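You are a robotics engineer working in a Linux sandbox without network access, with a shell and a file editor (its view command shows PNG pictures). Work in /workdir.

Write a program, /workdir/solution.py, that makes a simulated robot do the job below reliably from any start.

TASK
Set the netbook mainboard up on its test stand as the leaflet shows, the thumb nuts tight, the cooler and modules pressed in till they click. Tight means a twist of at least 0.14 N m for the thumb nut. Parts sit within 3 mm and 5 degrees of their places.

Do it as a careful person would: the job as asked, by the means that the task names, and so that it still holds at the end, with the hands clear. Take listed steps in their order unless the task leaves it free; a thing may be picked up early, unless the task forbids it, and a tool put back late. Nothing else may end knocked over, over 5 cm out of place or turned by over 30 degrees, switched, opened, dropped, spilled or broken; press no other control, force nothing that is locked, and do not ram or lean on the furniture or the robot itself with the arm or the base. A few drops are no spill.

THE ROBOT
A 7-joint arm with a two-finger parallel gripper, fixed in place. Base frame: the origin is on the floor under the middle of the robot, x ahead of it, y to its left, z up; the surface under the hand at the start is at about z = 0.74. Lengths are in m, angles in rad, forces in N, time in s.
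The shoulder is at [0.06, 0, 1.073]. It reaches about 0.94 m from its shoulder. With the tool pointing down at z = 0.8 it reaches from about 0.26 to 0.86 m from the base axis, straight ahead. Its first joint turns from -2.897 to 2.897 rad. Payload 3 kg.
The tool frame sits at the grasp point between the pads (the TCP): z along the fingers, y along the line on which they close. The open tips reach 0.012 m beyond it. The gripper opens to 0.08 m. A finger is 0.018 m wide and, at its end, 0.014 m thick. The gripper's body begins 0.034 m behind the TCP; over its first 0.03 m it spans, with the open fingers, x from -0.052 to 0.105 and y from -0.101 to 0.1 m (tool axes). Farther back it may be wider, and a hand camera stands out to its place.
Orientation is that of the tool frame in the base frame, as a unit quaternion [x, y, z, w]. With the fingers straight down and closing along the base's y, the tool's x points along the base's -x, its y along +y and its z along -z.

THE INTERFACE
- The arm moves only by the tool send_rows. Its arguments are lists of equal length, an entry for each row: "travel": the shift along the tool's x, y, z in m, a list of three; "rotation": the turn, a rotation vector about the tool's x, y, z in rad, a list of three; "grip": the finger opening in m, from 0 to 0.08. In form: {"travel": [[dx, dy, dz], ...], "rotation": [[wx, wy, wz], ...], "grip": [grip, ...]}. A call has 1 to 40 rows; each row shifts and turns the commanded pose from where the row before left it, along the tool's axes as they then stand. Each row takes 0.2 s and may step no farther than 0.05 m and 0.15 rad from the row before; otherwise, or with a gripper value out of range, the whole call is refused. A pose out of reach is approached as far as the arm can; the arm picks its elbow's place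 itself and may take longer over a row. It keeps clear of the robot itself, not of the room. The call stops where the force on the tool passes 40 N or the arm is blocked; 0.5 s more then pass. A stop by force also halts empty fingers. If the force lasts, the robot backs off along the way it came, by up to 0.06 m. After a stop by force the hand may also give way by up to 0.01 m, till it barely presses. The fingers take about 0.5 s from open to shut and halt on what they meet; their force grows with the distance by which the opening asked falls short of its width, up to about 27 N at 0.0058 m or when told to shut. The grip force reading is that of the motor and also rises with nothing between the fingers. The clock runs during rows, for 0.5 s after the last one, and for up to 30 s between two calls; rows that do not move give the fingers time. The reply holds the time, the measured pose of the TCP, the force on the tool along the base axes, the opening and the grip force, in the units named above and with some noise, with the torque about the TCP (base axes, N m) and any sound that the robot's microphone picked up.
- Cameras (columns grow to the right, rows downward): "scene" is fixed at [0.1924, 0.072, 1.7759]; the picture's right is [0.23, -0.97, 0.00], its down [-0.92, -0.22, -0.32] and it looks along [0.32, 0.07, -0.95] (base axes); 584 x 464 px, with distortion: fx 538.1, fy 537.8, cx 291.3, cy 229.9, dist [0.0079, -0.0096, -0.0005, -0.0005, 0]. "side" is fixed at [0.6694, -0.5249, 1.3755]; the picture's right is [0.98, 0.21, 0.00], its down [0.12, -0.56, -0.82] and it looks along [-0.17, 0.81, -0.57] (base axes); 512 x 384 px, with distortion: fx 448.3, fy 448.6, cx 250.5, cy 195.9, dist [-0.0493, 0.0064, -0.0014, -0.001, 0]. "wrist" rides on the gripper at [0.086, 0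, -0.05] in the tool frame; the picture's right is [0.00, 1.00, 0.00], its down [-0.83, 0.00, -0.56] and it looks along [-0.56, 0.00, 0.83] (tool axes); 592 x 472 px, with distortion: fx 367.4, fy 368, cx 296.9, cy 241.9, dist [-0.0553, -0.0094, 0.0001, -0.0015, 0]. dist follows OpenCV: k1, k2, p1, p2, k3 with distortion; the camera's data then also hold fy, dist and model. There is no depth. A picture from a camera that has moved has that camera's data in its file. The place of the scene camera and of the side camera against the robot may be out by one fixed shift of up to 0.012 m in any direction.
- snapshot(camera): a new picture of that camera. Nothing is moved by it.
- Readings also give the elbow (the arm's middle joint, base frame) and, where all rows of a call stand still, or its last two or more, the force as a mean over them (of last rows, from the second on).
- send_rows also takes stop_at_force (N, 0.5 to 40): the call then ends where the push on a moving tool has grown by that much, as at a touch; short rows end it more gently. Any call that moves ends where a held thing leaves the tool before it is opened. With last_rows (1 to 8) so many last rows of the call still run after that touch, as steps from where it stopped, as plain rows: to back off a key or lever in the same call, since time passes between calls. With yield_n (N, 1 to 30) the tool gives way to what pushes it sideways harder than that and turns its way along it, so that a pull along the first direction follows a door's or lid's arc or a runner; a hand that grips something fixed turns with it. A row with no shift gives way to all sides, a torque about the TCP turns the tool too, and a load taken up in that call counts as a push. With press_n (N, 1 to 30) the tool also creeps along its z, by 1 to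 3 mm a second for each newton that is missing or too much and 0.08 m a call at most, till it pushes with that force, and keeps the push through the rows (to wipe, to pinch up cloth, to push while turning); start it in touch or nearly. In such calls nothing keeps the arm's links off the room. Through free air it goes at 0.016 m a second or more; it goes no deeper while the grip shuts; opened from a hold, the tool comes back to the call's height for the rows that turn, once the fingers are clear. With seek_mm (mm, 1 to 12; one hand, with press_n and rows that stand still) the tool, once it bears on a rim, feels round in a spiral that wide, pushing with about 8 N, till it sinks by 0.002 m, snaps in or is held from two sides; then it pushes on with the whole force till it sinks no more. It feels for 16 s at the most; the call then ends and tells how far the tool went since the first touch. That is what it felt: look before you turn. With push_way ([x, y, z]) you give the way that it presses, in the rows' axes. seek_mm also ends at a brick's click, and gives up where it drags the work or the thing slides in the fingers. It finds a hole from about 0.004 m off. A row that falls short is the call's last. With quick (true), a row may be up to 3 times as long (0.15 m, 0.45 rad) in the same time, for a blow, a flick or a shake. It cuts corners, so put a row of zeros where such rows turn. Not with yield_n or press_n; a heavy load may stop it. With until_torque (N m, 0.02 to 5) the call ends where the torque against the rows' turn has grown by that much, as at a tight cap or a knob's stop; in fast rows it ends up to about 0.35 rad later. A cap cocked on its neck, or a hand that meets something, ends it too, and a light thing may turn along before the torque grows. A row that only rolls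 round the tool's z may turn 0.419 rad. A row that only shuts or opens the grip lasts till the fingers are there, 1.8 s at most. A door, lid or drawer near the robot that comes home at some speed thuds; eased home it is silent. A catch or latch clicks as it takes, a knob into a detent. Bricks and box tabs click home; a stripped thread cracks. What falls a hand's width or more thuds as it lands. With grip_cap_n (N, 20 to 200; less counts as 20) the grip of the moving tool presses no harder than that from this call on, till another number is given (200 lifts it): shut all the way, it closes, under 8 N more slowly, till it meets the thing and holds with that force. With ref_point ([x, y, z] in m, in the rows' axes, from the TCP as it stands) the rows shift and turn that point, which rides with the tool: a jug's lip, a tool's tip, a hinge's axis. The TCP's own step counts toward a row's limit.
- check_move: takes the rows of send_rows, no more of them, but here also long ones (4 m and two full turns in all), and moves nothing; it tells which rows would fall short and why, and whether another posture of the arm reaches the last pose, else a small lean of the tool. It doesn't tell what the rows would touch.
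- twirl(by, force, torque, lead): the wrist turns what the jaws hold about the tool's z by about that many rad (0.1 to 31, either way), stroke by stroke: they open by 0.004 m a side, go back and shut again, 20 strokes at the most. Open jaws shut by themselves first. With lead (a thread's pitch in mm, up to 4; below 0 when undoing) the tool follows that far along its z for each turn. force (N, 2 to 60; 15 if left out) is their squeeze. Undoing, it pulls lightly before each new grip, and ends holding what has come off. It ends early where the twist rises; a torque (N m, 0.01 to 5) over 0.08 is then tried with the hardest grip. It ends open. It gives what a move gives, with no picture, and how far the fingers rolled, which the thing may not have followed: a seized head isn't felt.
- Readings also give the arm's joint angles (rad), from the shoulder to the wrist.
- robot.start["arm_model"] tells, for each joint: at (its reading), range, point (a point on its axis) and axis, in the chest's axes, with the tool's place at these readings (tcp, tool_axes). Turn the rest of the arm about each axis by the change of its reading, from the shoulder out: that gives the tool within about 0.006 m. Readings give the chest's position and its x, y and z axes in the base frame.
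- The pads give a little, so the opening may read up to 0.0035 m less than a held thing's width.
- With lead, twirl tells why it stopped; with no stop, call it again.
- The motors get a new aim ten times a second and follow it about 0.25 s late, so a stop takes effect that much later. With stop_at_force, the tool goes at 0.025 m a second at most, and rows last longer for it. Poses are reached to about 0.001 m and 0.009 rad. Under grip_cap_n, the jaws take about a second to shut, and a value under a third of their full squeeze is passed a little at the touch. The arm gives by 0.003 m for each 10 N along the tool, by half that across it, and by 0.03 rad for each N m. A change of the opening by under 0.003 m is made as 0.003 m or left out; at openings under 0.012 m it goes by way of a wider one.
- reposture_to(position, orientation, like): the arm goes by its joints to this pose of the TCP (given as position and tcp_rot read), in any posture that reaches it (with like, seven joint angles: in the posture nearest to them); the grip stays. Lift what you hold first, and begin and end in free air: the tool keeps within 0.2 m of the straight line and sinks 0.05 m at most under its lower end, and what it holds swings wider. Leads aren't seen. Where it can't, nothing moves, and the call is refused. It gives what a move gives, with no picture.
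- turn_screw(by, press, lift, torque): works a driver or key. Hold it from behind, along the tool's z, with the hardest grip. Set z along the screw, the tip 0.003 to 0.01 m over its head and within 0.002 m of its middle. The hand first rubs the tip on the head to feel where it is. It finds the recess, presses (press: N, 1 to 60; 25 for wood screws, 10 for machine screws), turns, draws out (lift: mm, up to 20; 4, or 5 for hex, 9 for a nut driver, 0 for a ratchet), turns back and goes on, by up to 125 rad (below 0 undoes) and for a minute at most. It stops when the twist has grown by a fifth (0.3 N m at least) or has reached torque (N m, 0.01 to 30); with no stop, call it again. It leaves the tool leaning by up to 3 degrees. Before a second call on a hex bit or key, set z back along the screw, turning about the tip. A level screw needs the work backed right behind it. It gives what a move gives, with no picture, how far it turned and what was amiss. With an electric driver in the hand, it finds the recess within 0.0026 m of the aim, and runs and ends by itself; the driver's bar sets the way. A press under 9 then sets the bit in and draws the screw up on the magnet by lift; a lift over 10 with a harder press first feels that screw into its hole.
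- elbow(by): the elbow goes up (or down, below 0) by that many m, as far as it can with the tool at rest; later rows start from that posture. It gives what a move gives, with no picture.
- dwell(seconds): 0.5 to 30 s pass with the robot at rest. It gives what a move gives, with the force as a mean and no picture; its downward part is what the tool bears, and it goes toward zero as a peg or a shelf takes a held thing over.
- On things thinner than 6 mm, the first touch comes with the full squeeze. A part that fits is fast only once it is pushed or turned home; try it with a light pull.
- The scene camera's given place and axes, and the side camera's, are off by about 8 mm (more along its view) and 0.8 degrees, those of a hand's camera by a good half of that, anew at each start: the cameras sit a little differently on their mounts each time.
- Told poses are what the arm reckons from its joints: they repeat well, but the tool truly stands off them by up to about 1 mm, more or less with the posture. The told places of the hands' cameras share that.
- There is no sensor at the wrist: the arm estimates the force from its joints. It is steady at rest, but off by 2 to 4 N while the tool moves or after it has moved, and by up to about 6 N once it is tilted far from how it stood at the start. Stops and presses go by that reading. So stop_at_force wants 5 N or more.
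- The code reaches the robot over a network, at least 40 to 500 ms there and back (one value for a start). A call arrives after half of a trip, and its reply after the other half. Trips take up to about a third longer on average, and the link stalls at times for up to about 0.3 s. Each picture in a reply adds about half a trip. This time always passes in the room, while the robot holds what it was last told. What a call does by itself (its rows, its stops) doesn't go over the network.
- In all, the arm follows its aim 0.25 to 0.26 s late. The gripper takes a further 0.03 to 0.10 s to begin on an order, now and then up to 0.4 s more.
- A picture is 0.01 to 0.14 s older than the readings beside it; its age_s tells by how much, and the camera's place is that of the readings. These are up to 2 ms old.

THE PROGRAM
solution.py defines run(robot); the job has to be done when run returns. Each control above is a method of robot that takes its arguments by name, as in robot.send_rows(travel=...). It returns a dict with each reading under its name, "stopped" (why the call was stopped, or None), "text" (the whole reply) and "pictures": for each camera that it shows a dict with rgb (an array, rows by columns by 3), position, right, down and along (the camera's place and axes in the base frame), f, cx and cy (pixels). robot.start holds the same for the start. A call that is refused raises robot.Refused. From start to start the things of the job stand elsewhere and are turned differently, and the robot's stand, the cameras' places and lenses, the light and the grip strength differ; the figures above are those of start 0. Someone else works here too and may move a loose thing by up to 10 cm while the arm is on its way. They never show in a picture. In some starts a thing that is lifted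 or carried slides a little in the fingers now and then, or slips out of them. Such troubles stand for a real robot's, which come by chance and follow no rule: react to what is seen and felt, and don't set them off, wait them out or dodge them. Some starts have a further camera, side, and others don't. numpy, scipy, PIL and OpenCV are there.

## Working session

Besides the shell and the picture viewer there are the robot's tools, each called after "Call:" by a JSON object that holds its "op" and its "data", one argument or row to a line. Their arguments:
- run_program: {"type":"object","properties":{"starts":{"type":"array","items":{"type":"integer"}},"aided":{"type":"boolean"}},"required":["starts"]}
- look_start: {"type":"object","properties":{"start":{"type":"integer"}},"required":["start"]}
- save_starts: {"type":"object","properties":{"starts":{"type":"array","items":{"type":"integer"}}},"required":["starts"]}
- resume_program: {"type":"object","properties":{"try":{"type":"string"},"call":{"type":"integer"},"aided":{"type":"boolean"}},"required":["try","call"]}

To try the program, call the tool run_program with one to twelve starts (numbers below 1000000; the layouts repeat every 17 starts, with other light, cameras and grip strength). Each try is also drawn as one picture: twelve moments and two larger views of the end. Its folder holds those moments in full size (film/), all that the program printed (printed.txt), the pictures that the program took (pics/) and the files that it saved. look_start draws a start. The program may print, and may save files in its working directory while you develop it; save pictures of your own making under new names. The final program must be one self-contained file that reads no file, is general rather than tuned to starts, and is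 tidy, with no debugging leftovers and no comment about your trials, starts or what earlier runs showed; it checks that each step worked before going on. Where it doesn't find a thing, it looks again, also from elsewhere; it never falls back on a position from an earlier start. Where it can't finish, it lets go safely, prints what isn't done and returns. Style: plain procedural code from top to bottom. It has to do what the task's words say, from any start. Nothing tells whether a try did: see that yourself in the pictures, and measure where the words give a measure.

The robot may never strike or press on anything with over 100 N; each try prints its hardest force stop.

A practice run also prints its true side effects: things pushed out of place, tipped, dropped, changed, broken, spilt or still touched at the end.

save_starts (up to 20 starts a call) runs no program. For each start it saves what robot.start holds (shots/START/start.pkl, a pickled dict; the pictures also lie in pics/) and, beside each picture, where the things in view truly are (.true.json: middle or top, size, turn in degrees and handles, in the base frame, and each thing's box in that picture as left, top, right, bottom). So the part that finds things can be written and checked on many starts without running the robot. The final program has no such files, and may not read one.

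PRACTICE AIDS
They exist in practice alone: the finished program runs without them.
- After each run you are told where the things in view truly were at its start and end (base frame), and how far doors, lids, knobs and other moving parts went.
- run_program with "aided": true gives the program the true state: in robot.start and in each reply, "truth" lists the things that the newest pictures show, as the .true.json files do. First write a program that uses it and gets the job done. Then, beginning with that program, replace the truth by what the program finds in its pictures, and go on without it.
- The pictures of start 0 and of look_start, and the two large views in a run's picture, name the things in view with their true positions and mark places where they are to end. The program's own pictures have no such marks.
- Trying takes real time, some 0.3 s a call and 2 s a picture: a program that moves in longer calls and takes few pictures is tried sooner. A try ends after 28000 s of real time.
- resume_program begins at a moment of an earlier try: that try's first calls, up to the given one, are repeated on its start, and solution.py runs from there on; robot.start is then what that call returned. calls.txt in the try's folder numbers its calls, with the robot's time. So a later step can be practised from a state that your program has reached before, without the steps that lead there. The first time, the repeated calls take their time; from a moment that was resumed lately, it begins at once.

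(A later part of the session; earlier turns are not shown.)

```bash
cd /workdir && ls && wc -l src/*.py && cat build
```

```text
__pycache__
ba1.pkl
ba1.py
base.py
build
dev.py
devprog.py
exp.py
geo.py
lay.py
m1.py
m2.py
m3.py
m4.py
mont.py
pics
prog.py
pv.py
rp.py
runs
shots
show.py
sl.py
sm.py
solution.py
src
start0
t1.py
t2.py
t3.py
t4.py
t5.py
t6.py
t7.py
t8.py
tmp
vis.py
   93 src/a_base.py
   83 src/a_shapes.py
  156 src/b_arm.py
  161 src/c_see.py
   94 src/d_stand.py
  114 src/e_survey.py
  180 src/f_handle.py
   49 src/f_lost.py
  138 src/g_steps.py
   15 src/z_run.py
 1083 total
#!/bin/bash
# ./build [final | RUN CALL]
cd /workdir; cat src/*.py > prog.py
if [ "$1" = final ]; then grep -v '# dbg$' prog.py > solution.py; else cat prog.py dev.py > solution.py; fi
if [ -n "$2" ]; then sed -i "s/^_RESUME = None/_RESUME = ('$1', $2)/" solution.py; fi
cat prog.py dev.py > devprog.py
python3 -m py_compile solution.py
```

```bash
cd /workdir && cat src/a_base.py src/a_shapes.py src/b_arm.py
```

```text
"""Sets the netbook mainboard up on its test stand. Lengths are in mm, angles in rad."""
from types import SimpleNamespace

import cv2
import numpy as np
from numpy import pi
from numpy.linalg import inv, norm
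from scipy.optimize import least_squares
from scipy.spatial import KDTree
from scipy.spatial.transform import Rotation

UP = np.array([0.0, 0.0, 1.0])
SHOULDER = np.array([60.0, 0.0, 1073.0])
TABLE_HEIGHT = 740.0
PLATE_HEIGHT = 8.0

job = SimpleNamespace()


class Trouble(Exception):
    """A step did not work out."""


class Slipped(Trouble):
    """The held part has left the fingers."""


# ---------------------------------------------------------------- geometry

def frame(x=0.0, y=0.0, z=0.0, yaw=0.0, pitch=0.0, roll=0.0):
    pose = np.eye(4)
    pose[:3, :3] = Rotation.from_euler("ZYX", [yaw, pitch, roll]).as_matrix()
    pose[:3, 3] = x, y, z
    return pose


def offset(values):
    """A pose from a shift and a rotation vector."""
    pose = np.eye(4)
    pose[:3, :3] = Rotation.from_rotvec(values[3:]).as_matrix()
    pose[:3, 3] = values[:3]
    return pose


def difference(start, end):
    """The shift and rotation vector that lead from one pose to another, in the first one's axes."""
    step = inv(start) @ end
    return np.r_[step[:3, 3], Rotation.from_matrix(step[:3, :3]).as_rotvec()]


def shifted(pose, shift):
    pose = pose.copy()
    pose[:3, 3] += shift
    return pose


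def apply(pose, points):
    return np.asarray(points, float) @ pose[:3, :3].T + pose[:3, 3]


def unit(vector):
    return vector / (norm(vector, axis=-1, keepdims=True) + 1e-12)


def wrap(angle, middle=0.0):
    return (angle - middle + pi) % (2 * pi) - pi + middle


def heading(pose):
    """The yaw of a part or of the hand, read from its y axis."""
    return np.arctan2(-pose[0, 1], pose[1, 1])


def bearing(point):
    return np.arctan2(point[1] - SHOULDER[1], point[0] - SHOULDER[0])


def hand_pose(point, yaw, tilt=0.0):
    """Fingers down and the camera looking along yaw; a positive tilt lowers the camera."""
    return frame(*point, yaw=yaw, pitch=pi - tilt)


def box(x, y, width, depth, bottom, top):
    return np.array([[x + i * width / 2, y + j * depth / 2, z]
                     for z in (bottom, top) for i, j in ((-1, -1), (1, -1), (1, 1), (-1, 1))], float)


def cylinder(x, y, radius, bottom, top):
    angles = np.arange(32) * pi / 16
    return np.array([[x + radius * np.cos(a), y + radius * np.sin(a), z]
                     for z in (bottom, top) for a in angles])


def upright(x, width, front, back, bottom, top):
    return box(x, (front + back) / 2, width, back - front, bottom, top)


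def card(height):
    return [upright(0, 22, -0.6, 0.6, 0, height), upright(0, 18.5, -2.4, -0.6, 9, height - 2.5)]


# ---------------------------------------------------------------- the things, each as convex pieces

STUDS = [(-66, -42), (66, -42), (-66, 42), (66, 42)]
SHAPES = {
    "spacer": [cylinder(0, 0, 6.5, 0.3, 12), cylinder(0, 0, 6.5, 12, 12), cylinder(0, 0, 2.75, 12, 12)],
    "nut": [cylinder(0, 0, 10, 4.7, 13), cylinder(0, 0, 10, 13, 13), cylinder(0, 0, 2.4, 13, 13)],
    "heat sink": [box(0, 0, 40, 40, 0, 22)] + [box(0, y, 40, 2, 22, 22) for y in np.linspace(-19, 19, 9)],
    "fan": [box(0, 0, 40, 40, 5, 15), cylinder(0, 0, 18.7, 15, 15), cylinder(0, 0, 7.15, 15, 15)]
           + [apply(frame(yaw=k * pi / 2), box(22.5, 0, 0, 16, 0, 13)) for k in range(4)],
    "board": [box(0, 0, 156, 108, -2, 0), box(-24, 0, 45, 45, 0, 7), box(14, 12, 6, 72.4, 0, 6),
              box(35, 12, 6, 72.4, 0, 6), box(-24, 43, 25.2, 6.4, 0, 6), box(-24, -43, 25.2, 6.4, 0, 6),
              box(24, -44, 25.2, 6.4, 0, 6), box(-66, 0, 9.2, 14.5, 0, 6), box(60, 0, 8.8, 16, 0, 11)]
             + [cylinder(x, y, 6, 0, 0) for x, y in STUDS],
    "memory module": [upright(0, 67.6, -0.6, 0.6, 0, 30)],
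    "drive card": card(42),
    "radio card": card(30),
    "fault display": card(34),
    "boot stick": [upright(0, 16, -3.5, 3.5, 12, 46), upright(0, 12, -2.25, 2.25, 0, 12)],
    "clock battery": [apply(frame(z=18, roll=pi / 2), cylinder(0, 0, 10.4, -2.4, 2.4)), upright(0, 10, -1.5, 1.5, 0, 8)],
    "rack": [box(0, 0, 92, 170, 0, 10)],
    "leaflet": [apply(frame(y=-40, roll=pi / 3), box(0, 50, 420, 100, 0, 0))],
    "rest": [box(0, 0, 156, 108, -24, -2)],
    "stand": [box(0, 0, 189, 149, -8, 0)] + [cylinder(x, y + 5, 2.5, 0, 20.4) for x, y in STUDS],
}
RACK_SLOTS = [("memory module", 0, 34), ("memory module", 0, 70), ("drive card", -26, -2), ("radio card", 26, -2),
              ("fault display", -26, -38), ("boot stick", 26, -38), ("clock battery", 0, -72)]

# Where the fingers take a part: its width between them, the grasp point, and the hand's yaws against the part.
ROUND, SQUARE, EDGEWISE = np.arange(24) * pi / 12, np.arange(4) * pi / 2, (pi / 2, -pi / 2)
GRIPS = {
    "spacer": (12.5, (0, 0, 15), ROUND),
    "nut": (19.6, (0, 0, 18.5), ROUND),
    "board": (41.5, (17, 0, 15), EDGEWISE),
    "heat sink": (40, (0, 0, 22), SQUARE),
    "fan": (45, (0, 0, 16), SQUARE),
    "memory module": (67.6, (0, 0, 25), EDGEWISE),
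    "drive card": (22, (0, 0, 34), EDGEWISE),
    "radio card": (22, (0, 0, 25), EDGEWISE),
    "fault display": (22, (0, 0, 27), EDGEWISE),
    "boot stick": (16, (0, 0, 37), EDGEWISE),
    "clock battery": (20.5, (0, 0, 22), EDGEWISE),
}

# The parts that click in, in the leaflet's order: their places on the board and the turns that look alike.
PRESSED = [
    ("heat sink", frame(-24, 0, 1.5), (0, pi)),
    ("fan", frame(-24, 0, 18.5), SQUARE),
    ("memory module", frame(14, 12, 0, pi / 2), (0,)),
    ("memory module", frame(35, 12, 0, pi / 2), (0,)),
    ("drive card", frame(-24, 43, 0), (0,)),
    ("radio card", frame(-24, -43, 0), (0,)),
    ("fault display", frame(24, -44, 0), (0,)),
    ("boot stick", frame(60, 0, 0, pi / 2), (0,)),
    ("clock battery", frame(-66, 0, 0, pi / 2), (0,)),
]


def new_thing(name, pose, fitted=False, slot=None):
    return SimpleNamespace(key=object(), name=name, pose=pose, fitted=fitted, slot=slot)


def skeleton(name):
    """Points along the edges of a thing, for judging the room around it."""
    if name == "leaflet":
        x, along = np.meshgrid(np.arange(-215, 216, 10), np.arange(0, 330, 10))
        return apply(frame(y=-40, roll=pi / 3), np.c_[x.ravel(), along.ravel(), 0 * x.ravel()])
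    rings = [ring for piece in SHAPES[name] for ring in piece.reshape(2, -1, 3)]
    points = np.vstack([np.linspace(a, b, int(norm(b - a) / 3) + 2) for ring in rings
                        for a, b in zip(ring, np.roll(ring, 1, axis=0))])
    return points[np.unique(np.round(points / 2), axis=0, return_index=True)[1]]


SKELETONS = {name: skeleton(name) for name in SHAPES}


# ---------------------------------------------------------------- moving the arm

def note(reply):
    job.reading = reply
    job.tool = offset(np.r_[1000 * np.array(reply["position"]), Rotation.from_quat(reply["tcp_rot"]).as_rotvec()])
    job.gap = 1000 * reply["finger_gap"]
    job.clicked = job.clicked or bool(reply.get("heard"))


def is_holding(thing):
    return job.reading["finger_force"] > 8 and abs(job.gap - GRIPS[thing.name][0]) < 3


def send(poses, loaded=False, **options):
    """Runs the tool through the poses, one to a row. Tells whether it got through unstopped."""
    for first in range(0, len(poses), 40):
        batch = poses[first:first + 40]
        rows = np.array([difference(a, b) for a, b in zip([job.aim] + batch, batch)])
        note(job.robot.send_rows(travel=(rows[:, :3] / 1000).tolist(), rotation=rows[:, 3:].tolist(),
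                                 grip=[job.opening / 1000] * len(rows), **options))
        job.aim = job.tool if job.reading["stopped"] else batch[-1]
        if job.held is not None and not is_holding(job.held):
            raise Slipped(f"the {job.held.name} slipped out of the fingers")
        if job.reading["stopped"]:
            return False
    if not loaded:
        # The joints stick a little, so one reading corrects the commanded pose only in part.
        error = difference(job.aim, job.tool)
        job.aim = job.aim @ offset(error * (1.0 if norm(error[:3]) > 2.5 else 0.25))
    return True


def line(start, goal, step):
    change = difference(start, goal)
    count = int(max(norm(change[:3]) / step, norm(change[3:]) / 0.13)) + 1
    return [start @ offset(change * (k + 1) / count) for k in range(count)]


def move(goal, step=30.0, **options):
    return send(line(job.aim, goal, step), **options)


def set_fingers(opening):
    job.opening = opening
    send([job.aim], loaded=True)


def comfort(pose):
    """How far the joints stay from their limits with the elbow upright; below 0 is out of reach."""
    axis = pose[:3, 2]
    flange = pose[:3, 3] - 207 * axis - SHOULDER
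    outward = unit(flange * [1, 1, 0])
    link = unit(outward - axis * (outward @ axis))
    for _ in range(4):
        wrist = flange - 88 * link
        span = norm(wrist)
        outward = unit(wrist * [1, 1, 0])
        bend = np.arccos(np.clip((392.8 ** 2 + span ** 2 - 326.6 ** 2) / (2 * 392.8 * span), -1, 1))
        dip = np.arctan2(-wrist[2], wrist @ outward) + bend + 0.2116
        forearm = outward * np.cos(dip) - UP * np.sin(dip)
        link = unit(forearm - axis * (forearm @ axis))
        link = link if link @ outward > 0 else -link
    roll = np.arccos(np.clip(np.cross(link, axis) @ np.cross(UP, outward), -1, 1))
    pitch = np.arctan2(forearm @ link, forearm @ axis)
    spin = wrap(np.arctan2(link @ pose[:3, 1], -link @ pose[:3, 0]), -0.785)
    return min((716 - span) / 60, (span - 222) / 60, 0.9 - roll, pitch + 0.35, spin + 3.58, 1.98 - spin)


def stance(pose):
    """A hand pose as place, lean and spin, of which the spin follows the last joint."""
    lean = np.cross(-UP, pose[:3, 2])
    lean = unit(lean) * np.arcsin(min(norm(lean), 1.0))
    yaw = heading(offset(np.r_[0, 0, 0, -lean]) @ pose)
    return np.r_[pose[:3, 3], lean, wrap(yaw - bearing(pose[:3, 3]), 0.785)]


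def sweep(start, goal):
    """Poses along a line that keeps off the robot's base and turns the hand the way its joint allows."""
    first, last = stance(start), stance(goal)
    nearest = min(340, norm((first[:3] - SHOULDER)[:2]), norm((last[:3] - SHOULDER)[:2]))
    turn = abs(last[6] - first[6]) + abs(wrap(bearing(last) - bearing(first))) + norm(last[3:6] - first[3:6])
    count = int(max(norm(last[:3] - first[:3]) / (40 if job.held is None else 14), turn / 0.13)) + 1
    poses = [start]
    for k in range(1, count + 1):
        now = first + (last - first) * k / count
        radial = (now[:3] - SHOULDER) * [1, 1, 0]
        point = now[:3] + unit(radial) * max(0, nearest - norm(radial))
        pose = offset(np.r_[point, now[3:6]]) @ hand_pose((0, 0, 0), now[6] + bearing(point))
        poses += line(poses[-1], pose, 48)
    return poses[1:]


def obstacles(names=None, without=None):
    return np.vstack([np.zeros((0, 3))] + [apply(thing.pose, SKELETONS[thing.name]) for thing in job.things
                                           if thing is not without and (names is None or thing.name in names)])


def clearance(pose, opening, points):
    """The least distance between the points and the hand, taken as boxes that reach back up the arm."""
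    x, y, z = apply(inv(pose), points).T
    finger = (-9.5, 9.5, opening / 2, opening / 2 + 15 + 0.75 * np.clip(-6 - z, 0, 16), 12.2)
    least = 99.0
    for x0, x1, y0, y1, front in (finger, (-24, 24, -1, 102, -34), (-33, 33, -1, 102, -55), (-53, 0, -1, 25, -42),
                                  (74, 111, -1, 15, -42), (0, 90, -1, 8, -62), (-50, 85, -1, 70, -105)):
        gaps = np.stack([np.maximum(x0 - x, x - x1), np.maximum(y0 - abs(y), abs(y) - y1), z - front])
        least = (norm(np.maximum(gaps, 0), axis=0) + np.minimum(gaps.max(0), 0)).min(initial=least)
    return least


def load_points():
    """The finger tips and what they hold, in the hand's axes."""
    tips = box(0, 0, 18, job.opening + 40, 0, 12)
    return tips if job.held is None else np.vstack([tips, apply(job.hold, SKELETONS[job.held.name][::5])])


def raised(pose, level):
    return shifted(pose, UP * max(0, level - apply(pose, load_points())[:, 2].min()))


def rise():
    move(raised(job.aim, job.table + 80), 8)


def plan_route(stops):
    """Up, along the stops and over what is in the way; a load stays low, so that it cannot fall far."""
    level = job.table + 80
    if job.held is not None:
        track = [apply(pose, load_points()) for a, b in zip(stops, stops[1:]) for pose in sweep(a, b)]
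        points = obstacles(set(SHAPES) - {"leaflet"})
        near = KDTree(np.vstack(track)[:, :2]).query(points[:, :2], distance_upper_bound=22)[0] < 22
        level = points[near, 2].max(initial=job.table + 22) + 8
    stops = [raised(pose, level) for pose in stops]
    climb = line(job.aim, stops[0], 15 if job.held is None else 5)
    return climb + [pose for a, b in zip(stops, stops[1:]) for pose in sweep(a, b)]


def travel(goal):
    """Goes to a pose at or above the goal, drawing back from the leaflet on the way where need be."""
    routes = [plan_route([job.aim, goal])]
    for thing in job.things:
        for margin in (60, 110, 160) if thing.name == "leaflet" else ():
            via = [shifted(pose, -thing.pose[:3, 1] * max(0, apply(inv(thing.pose), pose[:3, 3])[1] + margin))
                   for pose in (job.aim, goal)]
            routes.append(plan_route([job.aim, *via, goal]))
    leaflet = obstacles(["leaflet"])
    route = max(routes, key=lambda poses: min([20] + [clearance(pose, 80, leaflet) for pose in poses]))
    if not send(route):
        log('travel stopped', job.reading["stopped"])  # dbg
        raise Trouble("the arm was stopped on its way")
    joints = job.reading["joint angles"]
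    if abs(joints[2] * np.sin(joints[1])) > 0.15:
        note(job.robot.elbow(by=0.3))
        job.aim = job.tool
        move(route[-1])
```

```bash
cd /workdir && cat src/c_see.py src/d_stand.py src/e_survey.py
```

```text
# ---------------------------------------------------------------- pictures

def make_view(picture):
    axes = np.c_[picture["right"], picture["down"], picture["along"]]
    told = offset(np.r_[1000 * np.array(picture["position"]), Rotation.from_matrix(axes).as_rotvec()])
    image = picture["rgb"].astype(np.float32)
    return SimpleNamespace(image=image, told=told, pose=told, dist=picture.get("dist", np.zeros(5)),
                           focal=np.array([picture["f"], picture.get("fy", picture["f"])]),
                           centre=np.array([picture["cx"], picture["cy"]]),
                           free=np.ones(image.shape[:2], np.float32), edges=edge_map(image))


def edge_map(image):
    """Sharp edges of any contrast as unit vectors at twice their angle, so that their sign drops out."""
    smooth = cv2.GaussianBlur(np.sqrt(image + 4), (0, 0), 0.7)
    slope = cv2.Scharr(smooth, -1, 1, 0) + 1j * cv2.Scharr(smooth, -1, 0, 1)
    detail = smooth - cv2.GaussianBlur(smooth, (0, 0), 2.5)
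    edges = 1.5 * (slope * (cv2.Scharr(detail, -1, 1, 0) + 1j * cv2.Scharr(detail, -1, 0, 1))).sum(2)
    energy = (abs(slope) ** 2).sum(2)
    edges /= cv2.blur(cv2.dilate(energy, np.ones((5, 5))), (3, 3)) + 8 * np.median(energy) + 5
    return np.dstack([edges.real, edges.imag]).astype(np.float32)


def project(view, points):
    local = apply(inv(view.pose), points)
    depth = np.maximum(local[..., 2], 1.0)
    x, y = local[..., 0] / depth, local[..., 1] / depth
    k1, k2, p1, p2, _ = view.dist
    r = np.minimum(x * x + y * y, 2.0)
    gain = 1 + r * (k1 + r * k2)
    return np.stack([x * gain + 2 * p1 * x * y + p2 * (r + 2 * x * x),
                     y * gain + 2 * p2 * x * y + p1 * (r + 2 * y * y)], -1) * view.focal + view.centre


def sample(image, pixels):
    return cv2.remap(image, pixels.astype(np.float32), None, cv2.INTER_LINEAR)


def look():
    """A picture of the hand's camera, with the fingers masked out."""
    view = make_view(job.robot.snapshot(camera="wrist")["pictures"]["wrist"])
    view.pose = view.told @ job.eye
    for side in (-1, 1):
        finger = [[x, side * (job.gap / 2 + y), z] for x in (-11, 11)
                  for y, z in ((-0.5, 13.5), (16, 13.5), (29, -20), (29, -40), (-0.5, -40))]
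        pixels = project(view, apply(job.tool, finger)).astype(np.int32)
        cv2.fillConvexPoly(view.free, cv2.convexHull(pixels), 0)
    view.free = cv2.erode(view.free, np.ones((3, 3)), borderValue=0)
    return view


def grid(pose, width, depth, step):
    """Points on the xy plane of a pose; rows run along its y."""
    x, y = np.meshgrid(np.arange(-width / 2, width / 2 + step / 2, step),
                       np.arange(-depth / 2, depth / 2 + step / 2, step))
    return apply(pose, np.dstack([x, y, 0 * x]))


def best_rectangle(feature, step, width, depth):
    """Where a map is high within a rectangle and low around it: score, row and column, turn."""
    reach = int((np.hypot(width, depth) / 2 + 16) / step)
    y, x = np.mgrid[-reach:reach + 1, -reach:reach + 1] * step
    found = []
    for turn in np.radians(np.arange(0, 180, 3)):
        outside = np.maximum(abs(x * np.cos(turn) + y * np.sin(turn)) - width / 2,
                             abs(y * np.cos(turn) - x * np.sin(turn)) - depth / 2)
        inner, rim = outside < 0, (outside > 0) & (outside < 16)
        scores = cv2.filter2D(feature, -1, (inner / inner.sum() - rim / rim.sum()).astype(np.float32))
        found.append((scores.max(), np.unravel_index(scores.argmax(), scores.shape), turn))
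    return max(found)


def outline(view, shape, pose, spacing):
    """Visible points on the outlines of a shape's convex pieces, with their normals in the picture."""
    points, normals = [], []
    for corners in shape:
        pixels = project(view, apply(pose, corners))
        hull = cv2.convexHull(pixels.astype(np.float32), returnPoints=False).ravel()
        hull = np.r_[hull, hull[0]]
        sides = np.diff(pixels[hull], axis=0)
        way = np.r_[0, np.cumsum(norm(sides, axis=1) + 1e-6)]
        count = int(np.clip(way[-1] / spacing, 6, 600))
        stops = (np.arange(count) + 0.5) * way[-1] / count
        points.append(np.stack([np.interp(stops, way, corners[hull, k]) for k in range(3)], -1))
        normals.append(unit(sides[np.searchsorted(way, stops) - 1]) @ [[0, 1], [-1, 0]])
    points, normals = np.vstack(points), np.vstack(normals)
    seen = sample(view.free, project(view, apply(pose, points))[None])[0] > 0.99
    return points[seen], normals[seen]


def edge_strength(edges, pixels, normals):
    values = sample(edges, pixels)
    return values[..., 0] * (normals[:, 0] ** 2 - normals[:, 1] ** 2) + values[..., 1] * 2 * normals.prod(1)


def search(views, shape, pose, reach, pivot=None):
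    """Tries a grid of poses; reach holds the largest shifts and turns along the pivot's axes."""
    pivot = pose if pivot is None else pivot
    density = max(view.focal[0] / norm(view.pose[:3, 3] - pose[:3, 3]) for view in views)
    step = max(1.5 / density, max(reach[:3]) / 12)
    size = norm(apply(inv(pivot) @ pose, np.vstack(shape)), axis=1).max()
    counts = np.ceil(np.array(reach) / step * [1, 1, 1, size, size, size]).astype(int)
    spans = [np.linspace(-r, r, 2 * n + 1) for r, n in zip(reach, counts)]
    shifts = np.stack(np.meshgrid(*spans[:3]), -1).reshape(-1, 3) @ pivot[:3, :3].T
    maps = [cv2.GaussianBlur(view.edges * view.free[..., None], (0, 0), 0.5 * step * density) for view in views]
    best = -np.inf, pose
    for turn in np.stack(np.meshgrid(*spans[3:]), -1).reshape(-1, 3):
        turned = pivot @ offset(np.r_[0, 0, 0, turn]) @ inv(pivot) @ pose
        scores, count = np.zeros(len(shifts)), 1
        for view, edges in zip(views, maps):
            points, normals = outline(view, shape, turned, max(3, size * density / 12))
            if len(points):
                scores += edge_strength(edges, project(view, apply(turned, points) + shifts[:, None]), normals).sum(1)
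                count += len(points)
        if scores.max() / count > best[0]:
            best = scores.max() / count, shifted(turned, shifts[scores.argmax()])
    return best[1]


def nearest_edges(view, shape, pose, window):
    """For the points of an outline: the nearest edge across it, and how clear that edge is."""
    points, normals = outline(view, shape, pose, 3)
    if not len(points):
        return points, normals, normals, np.zeros(0)
    pixels = project(view, apply(pose, points))
    steps = np.arange(-4, 4.1, 0.25)[:, None]
    strength = np.maximum(edge_strength(view.edges, pixels + steps[..., None] * normals, normals), 0)
    likely = strength * np.exp(-0.5 * (steps / window) ** 2)
    peak = strength * (abs(steps - steps[likely.argmax(0), 0]) < 1.3) + 1e-9
    return points, normals, pixels + ((peak * steps).sum(0) / peak.sum(0))[:, None] * normals, likely.max(0)


def refine(views, shape, pose, slack, pivot=None):
    """Draws a pose onto the edges; slack tells how far it may be off. Gives it with the share that fits."""
    pivot = pose if pivot is None else pivot
    slack, values = np.array(slack, float), np.zeros(6)

    def posed(trial):
        return pivot @ offset(trial * slack) @ inv(pivot) @ pose

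    def errors(trial):
        now = posed(trial)
        return np.concatenate([((project(view, apply(now, points)) - pixels) * normals).sum(1) * clear
                               for view, points, normals, pixels, clear in pairs] + [0.1 * trial] * 30)

    for window in (2.5, 1.5, 1.5):
        pairs = [(view, *nearest_edges(view, shape, posed(values), window)) for view in views]
        values = least_squares(errors, values, loss="soft_l1", f_scale=0.3, xtol=1e-4, ftol=1e-4).x
    clear = np.concatenate([nearest_edges(view, shape, posed(values), 1.0)[3] for view in views])
    return posed(values), clear.sum() / (len(clear) + 8)


def locate(views, shape, pose, reach, turn):
    """The pose of a thing that stands near a guess, and how well it fits."""
    views = [view for view in views if len(outline(view, shape, pose, 6)[0]) > 3]
    if not views:
        return pose, 0.0
    pose = search(views, shape, pose, (reach, reach, 0, 0, 0, turn))
    return refine(views, shape, pose, (3, 3, 0.3, 0, 0, min(turn, 0.1)))


# ---------------------------------------------------------------- the stand and the camera's mount

SCREWS = np.array([[x, y, 0.0] for x in (-86, 86) for y in (-66, 66)])


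def guess_stand(view, around):
    """The dark, colourless patch of a picture that is most like the stand's plate."""
    points = grid(frame(around[0], around[1], TABLE_HEIGHT + 5), 1000, 1000, 4)
    pixels = project(view, points)
    seen = sample(view.free, pixels) > 0.99
    colour = np.log(sample(cv2.blur(view.image, (3, 3)), pixels) + 8)
    green = colour @ [-0.5, 1, -0.5]
    colour -= np.median(colour[seen & (green >= np.percentile(green[seen], 75))], axis=0)
    plate = np.clip(-4 * colour.mean(2), 0, 1) * np.clip(colour @ [7, -14, 7], 0, 1)
    _, cell, turn = best_rectangle(np.where(seen, plate, 0.4).astype(np.float32), 4, 189, 149)
    return frame(*points[cell][:2], TABLE_HEIGHT + PLATE_HEIGHT, turn)


def find_screws(view, stand, reach):
    """Pairs of a screw of the stand and its pixel."""
    y, x = np.mgrid[-28:29, -28:29] * 0.2
    ring = cv2.GaussianBlur(((np.hypot(x, y) < 4.1) & (np.hypot(x, y) > 1.3)).astype(np.float32), (0, 0), 2.5)
    found = []
    for screw in SCREWS:
        points = grid(stand @ frame(*screw), 2 * reach + 12, 2 * reach + 12, 0.2)
        pixels = project(view, points)
        scores = cv2.matchTemplate(sample(view.image.mean(2), pixels), ring, cv2.TM_CCOEFF_NORMED)
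        scores *= cv2.erode(sample(view.free, pixels), np.ones((45, 45)))[28:-28, 28:-28]
        if scores.max() > 0.75:
            found.append((screw, pixels[28:-28, 28:-28][np.unravel_index(scores.argmax(), scores.shape)]))
    return found


def adjust(views, reach):
    """Fits the stand's pose and the camera's seat on its mount to the screws; gives their errors in pixels."""
    seen = [(view, screw, pixel) for view in views for screw, pixel in find_screws(view, job.stand, reach)]
    level = TABLE_HEIGHT + PLATE_HEIGHT

    def errors(values):
        job.eye, job.stand = offset(values[:6]), frame(*values[6:])
        for view in views:
            view.pose = view.told @ job.eye
        misses = [project(view, apply(job.stand, screw)) - pixel for view, screw, pixel in seen]
        return np.concatenate(misses + [values[:6] / [20, 20, 20, 0.04, 0.04, 0.04], [(values[8] - level) / 2]])

    start = np.r_[difference(np.eye(4), job.eye), job.stand[:3, 3], heading(job.stand)]
    scale = [1, 1, 1, 0.005, 0.005, 0.005, 1, 1, 1, 0.005]
    for spread in (3.0, 0.4):
        start = least_squares(errors, start, x_scale=scale, loss="cauchy", f_scale=spread).x
    return norm(errors(start)[:2 * len(seen)].reshape(-1, 2), axis=1)


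def find_stand():
    scene = make_view(job.robot.start["pictures"]["scene"])
    vantages = [guess_stand(scene, (550, 150))[:3, 3]]
    vantages += [SHOULDER + [520 * np.cos(a), 520 * np.sin(a), 0] for a in (0.6, 0.0, 1.2, -0.6, -1.2)]
    for point in vantages:
        for _ in range(2):
            radius = np.clip(norm((point - SHOULDER)[:2]) - 100, 360, 700)
            yaw = bearing(point)
            travel(hand_pose(SHOULDER + [radius * np.cos(yaw), radius * np.sin(yaw), -20], yaw))
            view = look()
            job.stand, job.eye = guess_stand(view, point), np.eye(4)
            point = job.stand[:3, 3]
            if (adjust([view], 12) < 1.5).sum() >= 3:
                lettering = [sample(view.image, project(view, grid(job.stand @ frame(y=y), 100, 8, 1))).mean()
                             for y in (-64, 64)]
                job.stand = job.stand @ frame(yaw=pi * (lettering[1] > lettering[0]))
                return view
    raise Trouble("the test stand was not found")


def calibrate(first_view):
    """Looks at the stand's screws from all round and at several heights and leans."""
    views = [first_view]
    middle = job.stand[:3, 3]
    spins = [wrap(heading(job.stand) + k * pi / 2 - bearing(middle), 0.785) for k in range(4)]
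    for yaw in np.clip(sorted(spins), -1.75, 3.3) + bearing(middle):
        ahead = np.array([np.cos(yaw), np.sin(yaw), 0])
        sideways = abs(np.cos(yaw - heading(job.stand))) > 0.7
        for height, back, tilt in ((165, 25, 0.0), (115, 15, 0.0), (130, 50, 0.3), (110, 15, -0.4)):
            pose = hand_pose(middle + height * UP - back * ahead, yaw, tilt)
            if comfort(pose) > 0.05 and not (tilt and sideways):
                travel(pose)
                views.append(look())
        adjust(views, 14)
    misses = adjust(views, 3)
    if (misses < 1.0).sum() < 16:
        raise Trouble("the hand's camera could not be calibrated on the stand")
    job.table = job.stand[2, 3] - PLATE_HEIGHT
    job.things = [new_thing("stand", job.stand, fitted=True)]
    log('stand', job.stand[:3, 3], np.degrees(heading(job.stand)).round(2), (difference(np.eye(4), job.eye) * [1, 1, 1, 1e3, 1e3, 1e3]).round(1), len(views), len(misses), np.median(misses).round(2), misses.max().round(1))  # dbg


# ---------------------------------------------------------------- finding the loose things

SURVEY_STEP = 2.0
# For each thing: the colour that marks it, the size of that patch, its level, the turns to try, and how many there are.
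LOOSE = {
    "leaflet": ("paper", 420, 80, 0, (0, pi), 1),
    "board": ("blue", 156, 108, 24, (0, pi), 1),
    "rack": ("dark", 92, 170, 0, (0, pi), 1),
    "heat sink": ("warm", 42, 42, 0, SQUARE[:2], 1),
    "fan": ("dark", 42, 42, 0, (0, pi / 8, pi / 4, -pi / 8), 1),
    "nut": ("warm", 19, 19, 0, (0,), 4),
    "spacer": ("white", 12, 12, 0, (0,), 4),
}


def survey_views(turn):
    views = []
    for x, y in ((0, 110), (-260, 110), (-260, -130), (0, -130), (260, -130), (260, 110)):
        target = apply(job.stand, (x, y, 0))
        yaws = heading(job.stand) + pi / 2 + turn + np.array([0, 0.5, -0.5, 1, -1, 1.5, -1.5, 2, -2, 3])
        poses = [hand_pose(target + [-85 * np.cos(yaw), -85 * np.sin(yaw), 285 if turn else 262], yaw) for yaw in yaws]
        pose = max(poses, key=lambda pose: min(comfort(pose), 0.15))
        if comfort(pose) > 0:
            travel(pose)
            views.append(look())
    return views


def colour_maps(views, points):
    """A plan of the table from above, split into the colours of the things. Also gives the table's extent."""
    total, weights = 0, 1e-9
    for view in views:
        pixels = project(view, points)
        weight = (sample(view.free, pixels) * unit(view.pose[:3, 3] - points)[..., 2] ** 10)[..., None]
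        total, weights = total + weight * sample(cv2.blur(view.image, (2, 2)), pixels), weights + weight
    colour = np.log(total / weights + 6)
    green = np.minimum(colour[..., 1] - colour[..., 0], colour[..., 1] - colour[..., 2])
    colour -= np.median(colour[green > np.percentile(green, 70)], axis=0)
    red, blue, light = colour[..., 0] - colour[..., 1], colour[..., 2] - colour[..., 1], colour.mean(2)

    bare = cv2.erode((cv2.blur(np.hypot(red, blue), (3, 3)) < 0.08).astype(np.uint8), np.ones((7, 7)))
    labels = cv2.connectedComponents(bare)[1]
    large = np.flatnonzero(np.bincount(labels.ravel())[1:] > 1500) + 1
    table = np.zeros_like(bare)
    cv2.fillConvexPoly(table, cv2.convexHull(cv2.findNonZero(np.isin(labels, large).astype(np.uint8))), 1)

    def above(values, low, span):
        return np.clip((values - low) / span, 0, 1)

    warm, cold = above(red - blue, 0.2, 0.25), above(blue - red, 0.25, 0.25)
    grey = above(red + blue, 0.05, 0.12) * (1 - warm)
    maps = {"warm": warm, "blue": cold, "dark": above(-light, 0.35, 0.3) * (1 - cold) * (1 - warm),
            "white": grey * above(light, -0.1, 0.3), "paper": np.maximum(grey, cold)}
    return {name: (values * cv2.dilate(table, np.ones((13, 13)))).astype(np.float32)
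            for name, values in maps.items()}, table


def racked_shape(name):
    return [np.maximum(piece, [-99, -99, 6]) for piece in SHAPES[name]]


def slot_pose(rack, x, y):
    return rack @ frame(x, y + 0.5, 4, roll=0.05)


def full_shape(name):
    """The rack is told from its reverse by what still stands in it."""
    if name != "rack":
        return SHAPES[name]
    return SHAPES[name] + [apply(slot_pose(np.eye(4), x, y), piece) for item, x, y in job.racked
                           for piece in racked_shape(item)]


def survey(views):
    """Finds everything that is not yet fitted."""
    points = grid(job.stand @ frame(0, 10, -2), 840, 600, SURVEY_STEP)
    maps, table = colour_maps(views, points)
    job.bare = points[cv2.erode(table, np.ones((31, 31)), borderValue=0) > 0]
    job.things = [thing for thing in job.things if thing.fitted]

    def strike_out(pose, width, depth):
        x, y, _ = np.moveaxis(apply(inv(pose), points), -1, 0)
        for values in maps.values():
            values[(abs(x) < width / 2) & (abs(y) < depth / 2)] = 0

    strike_out(job.stand, 197, 157)
    for thing in job.things:
        if thing.name == "rest":
            strike_out(thing.pose, 110, 70)
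    for name, (colour, width, depth, level, turns, count) in LOOSE.items():
        wanted = count - sum(thing.name == name for thing in job.things)
        for _ in range(wanted + 2):
            if wanted == 0:
                break
            match, cell, turn = best_rectangle(maps[colour], SURVEY_STEP, width, depth)
            if match < 0.2:
                break
            guesses = [frame(*points[cell][:2], job.table + level, heading(job.stand) + turn + extra) for extra in turns]
            pose, fit = max((locate(views, full_shape(name), guess, 14, 0 if len(turns) == 1 else 0.2 if width < 50 else 0.06)
                             for guess in guesses), key=lambda result: result[1])
            log(' ', name, apply(inv(job.stand), pose[:3, 3]).round(0), np.degrees(wrap(heading(pose) - heading(job.stand))).round(), 'match %.2f fit %.2f' % (match, fit))  # dbg
            if fit < 0.2:
                maps[colour][max(cell[0] - 8, 0):cell[0] + 8, max(cell[1] - 8, 0):cell[1] + 8] = 0
                continue
            wanted -= 1
            job.things.append(new_thing(name, pose))
            if name == "leaflet":
                strike_out(pose @ frame(y=150), 450, 390)
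            else:
                strike_out(pose, width + 16, depth + 16)
            if name == "rack":
                job.things += [new_thing(slot[0], slot_pose(pose, *slot[1:]), slot=slot) for slot in job.racked]
```

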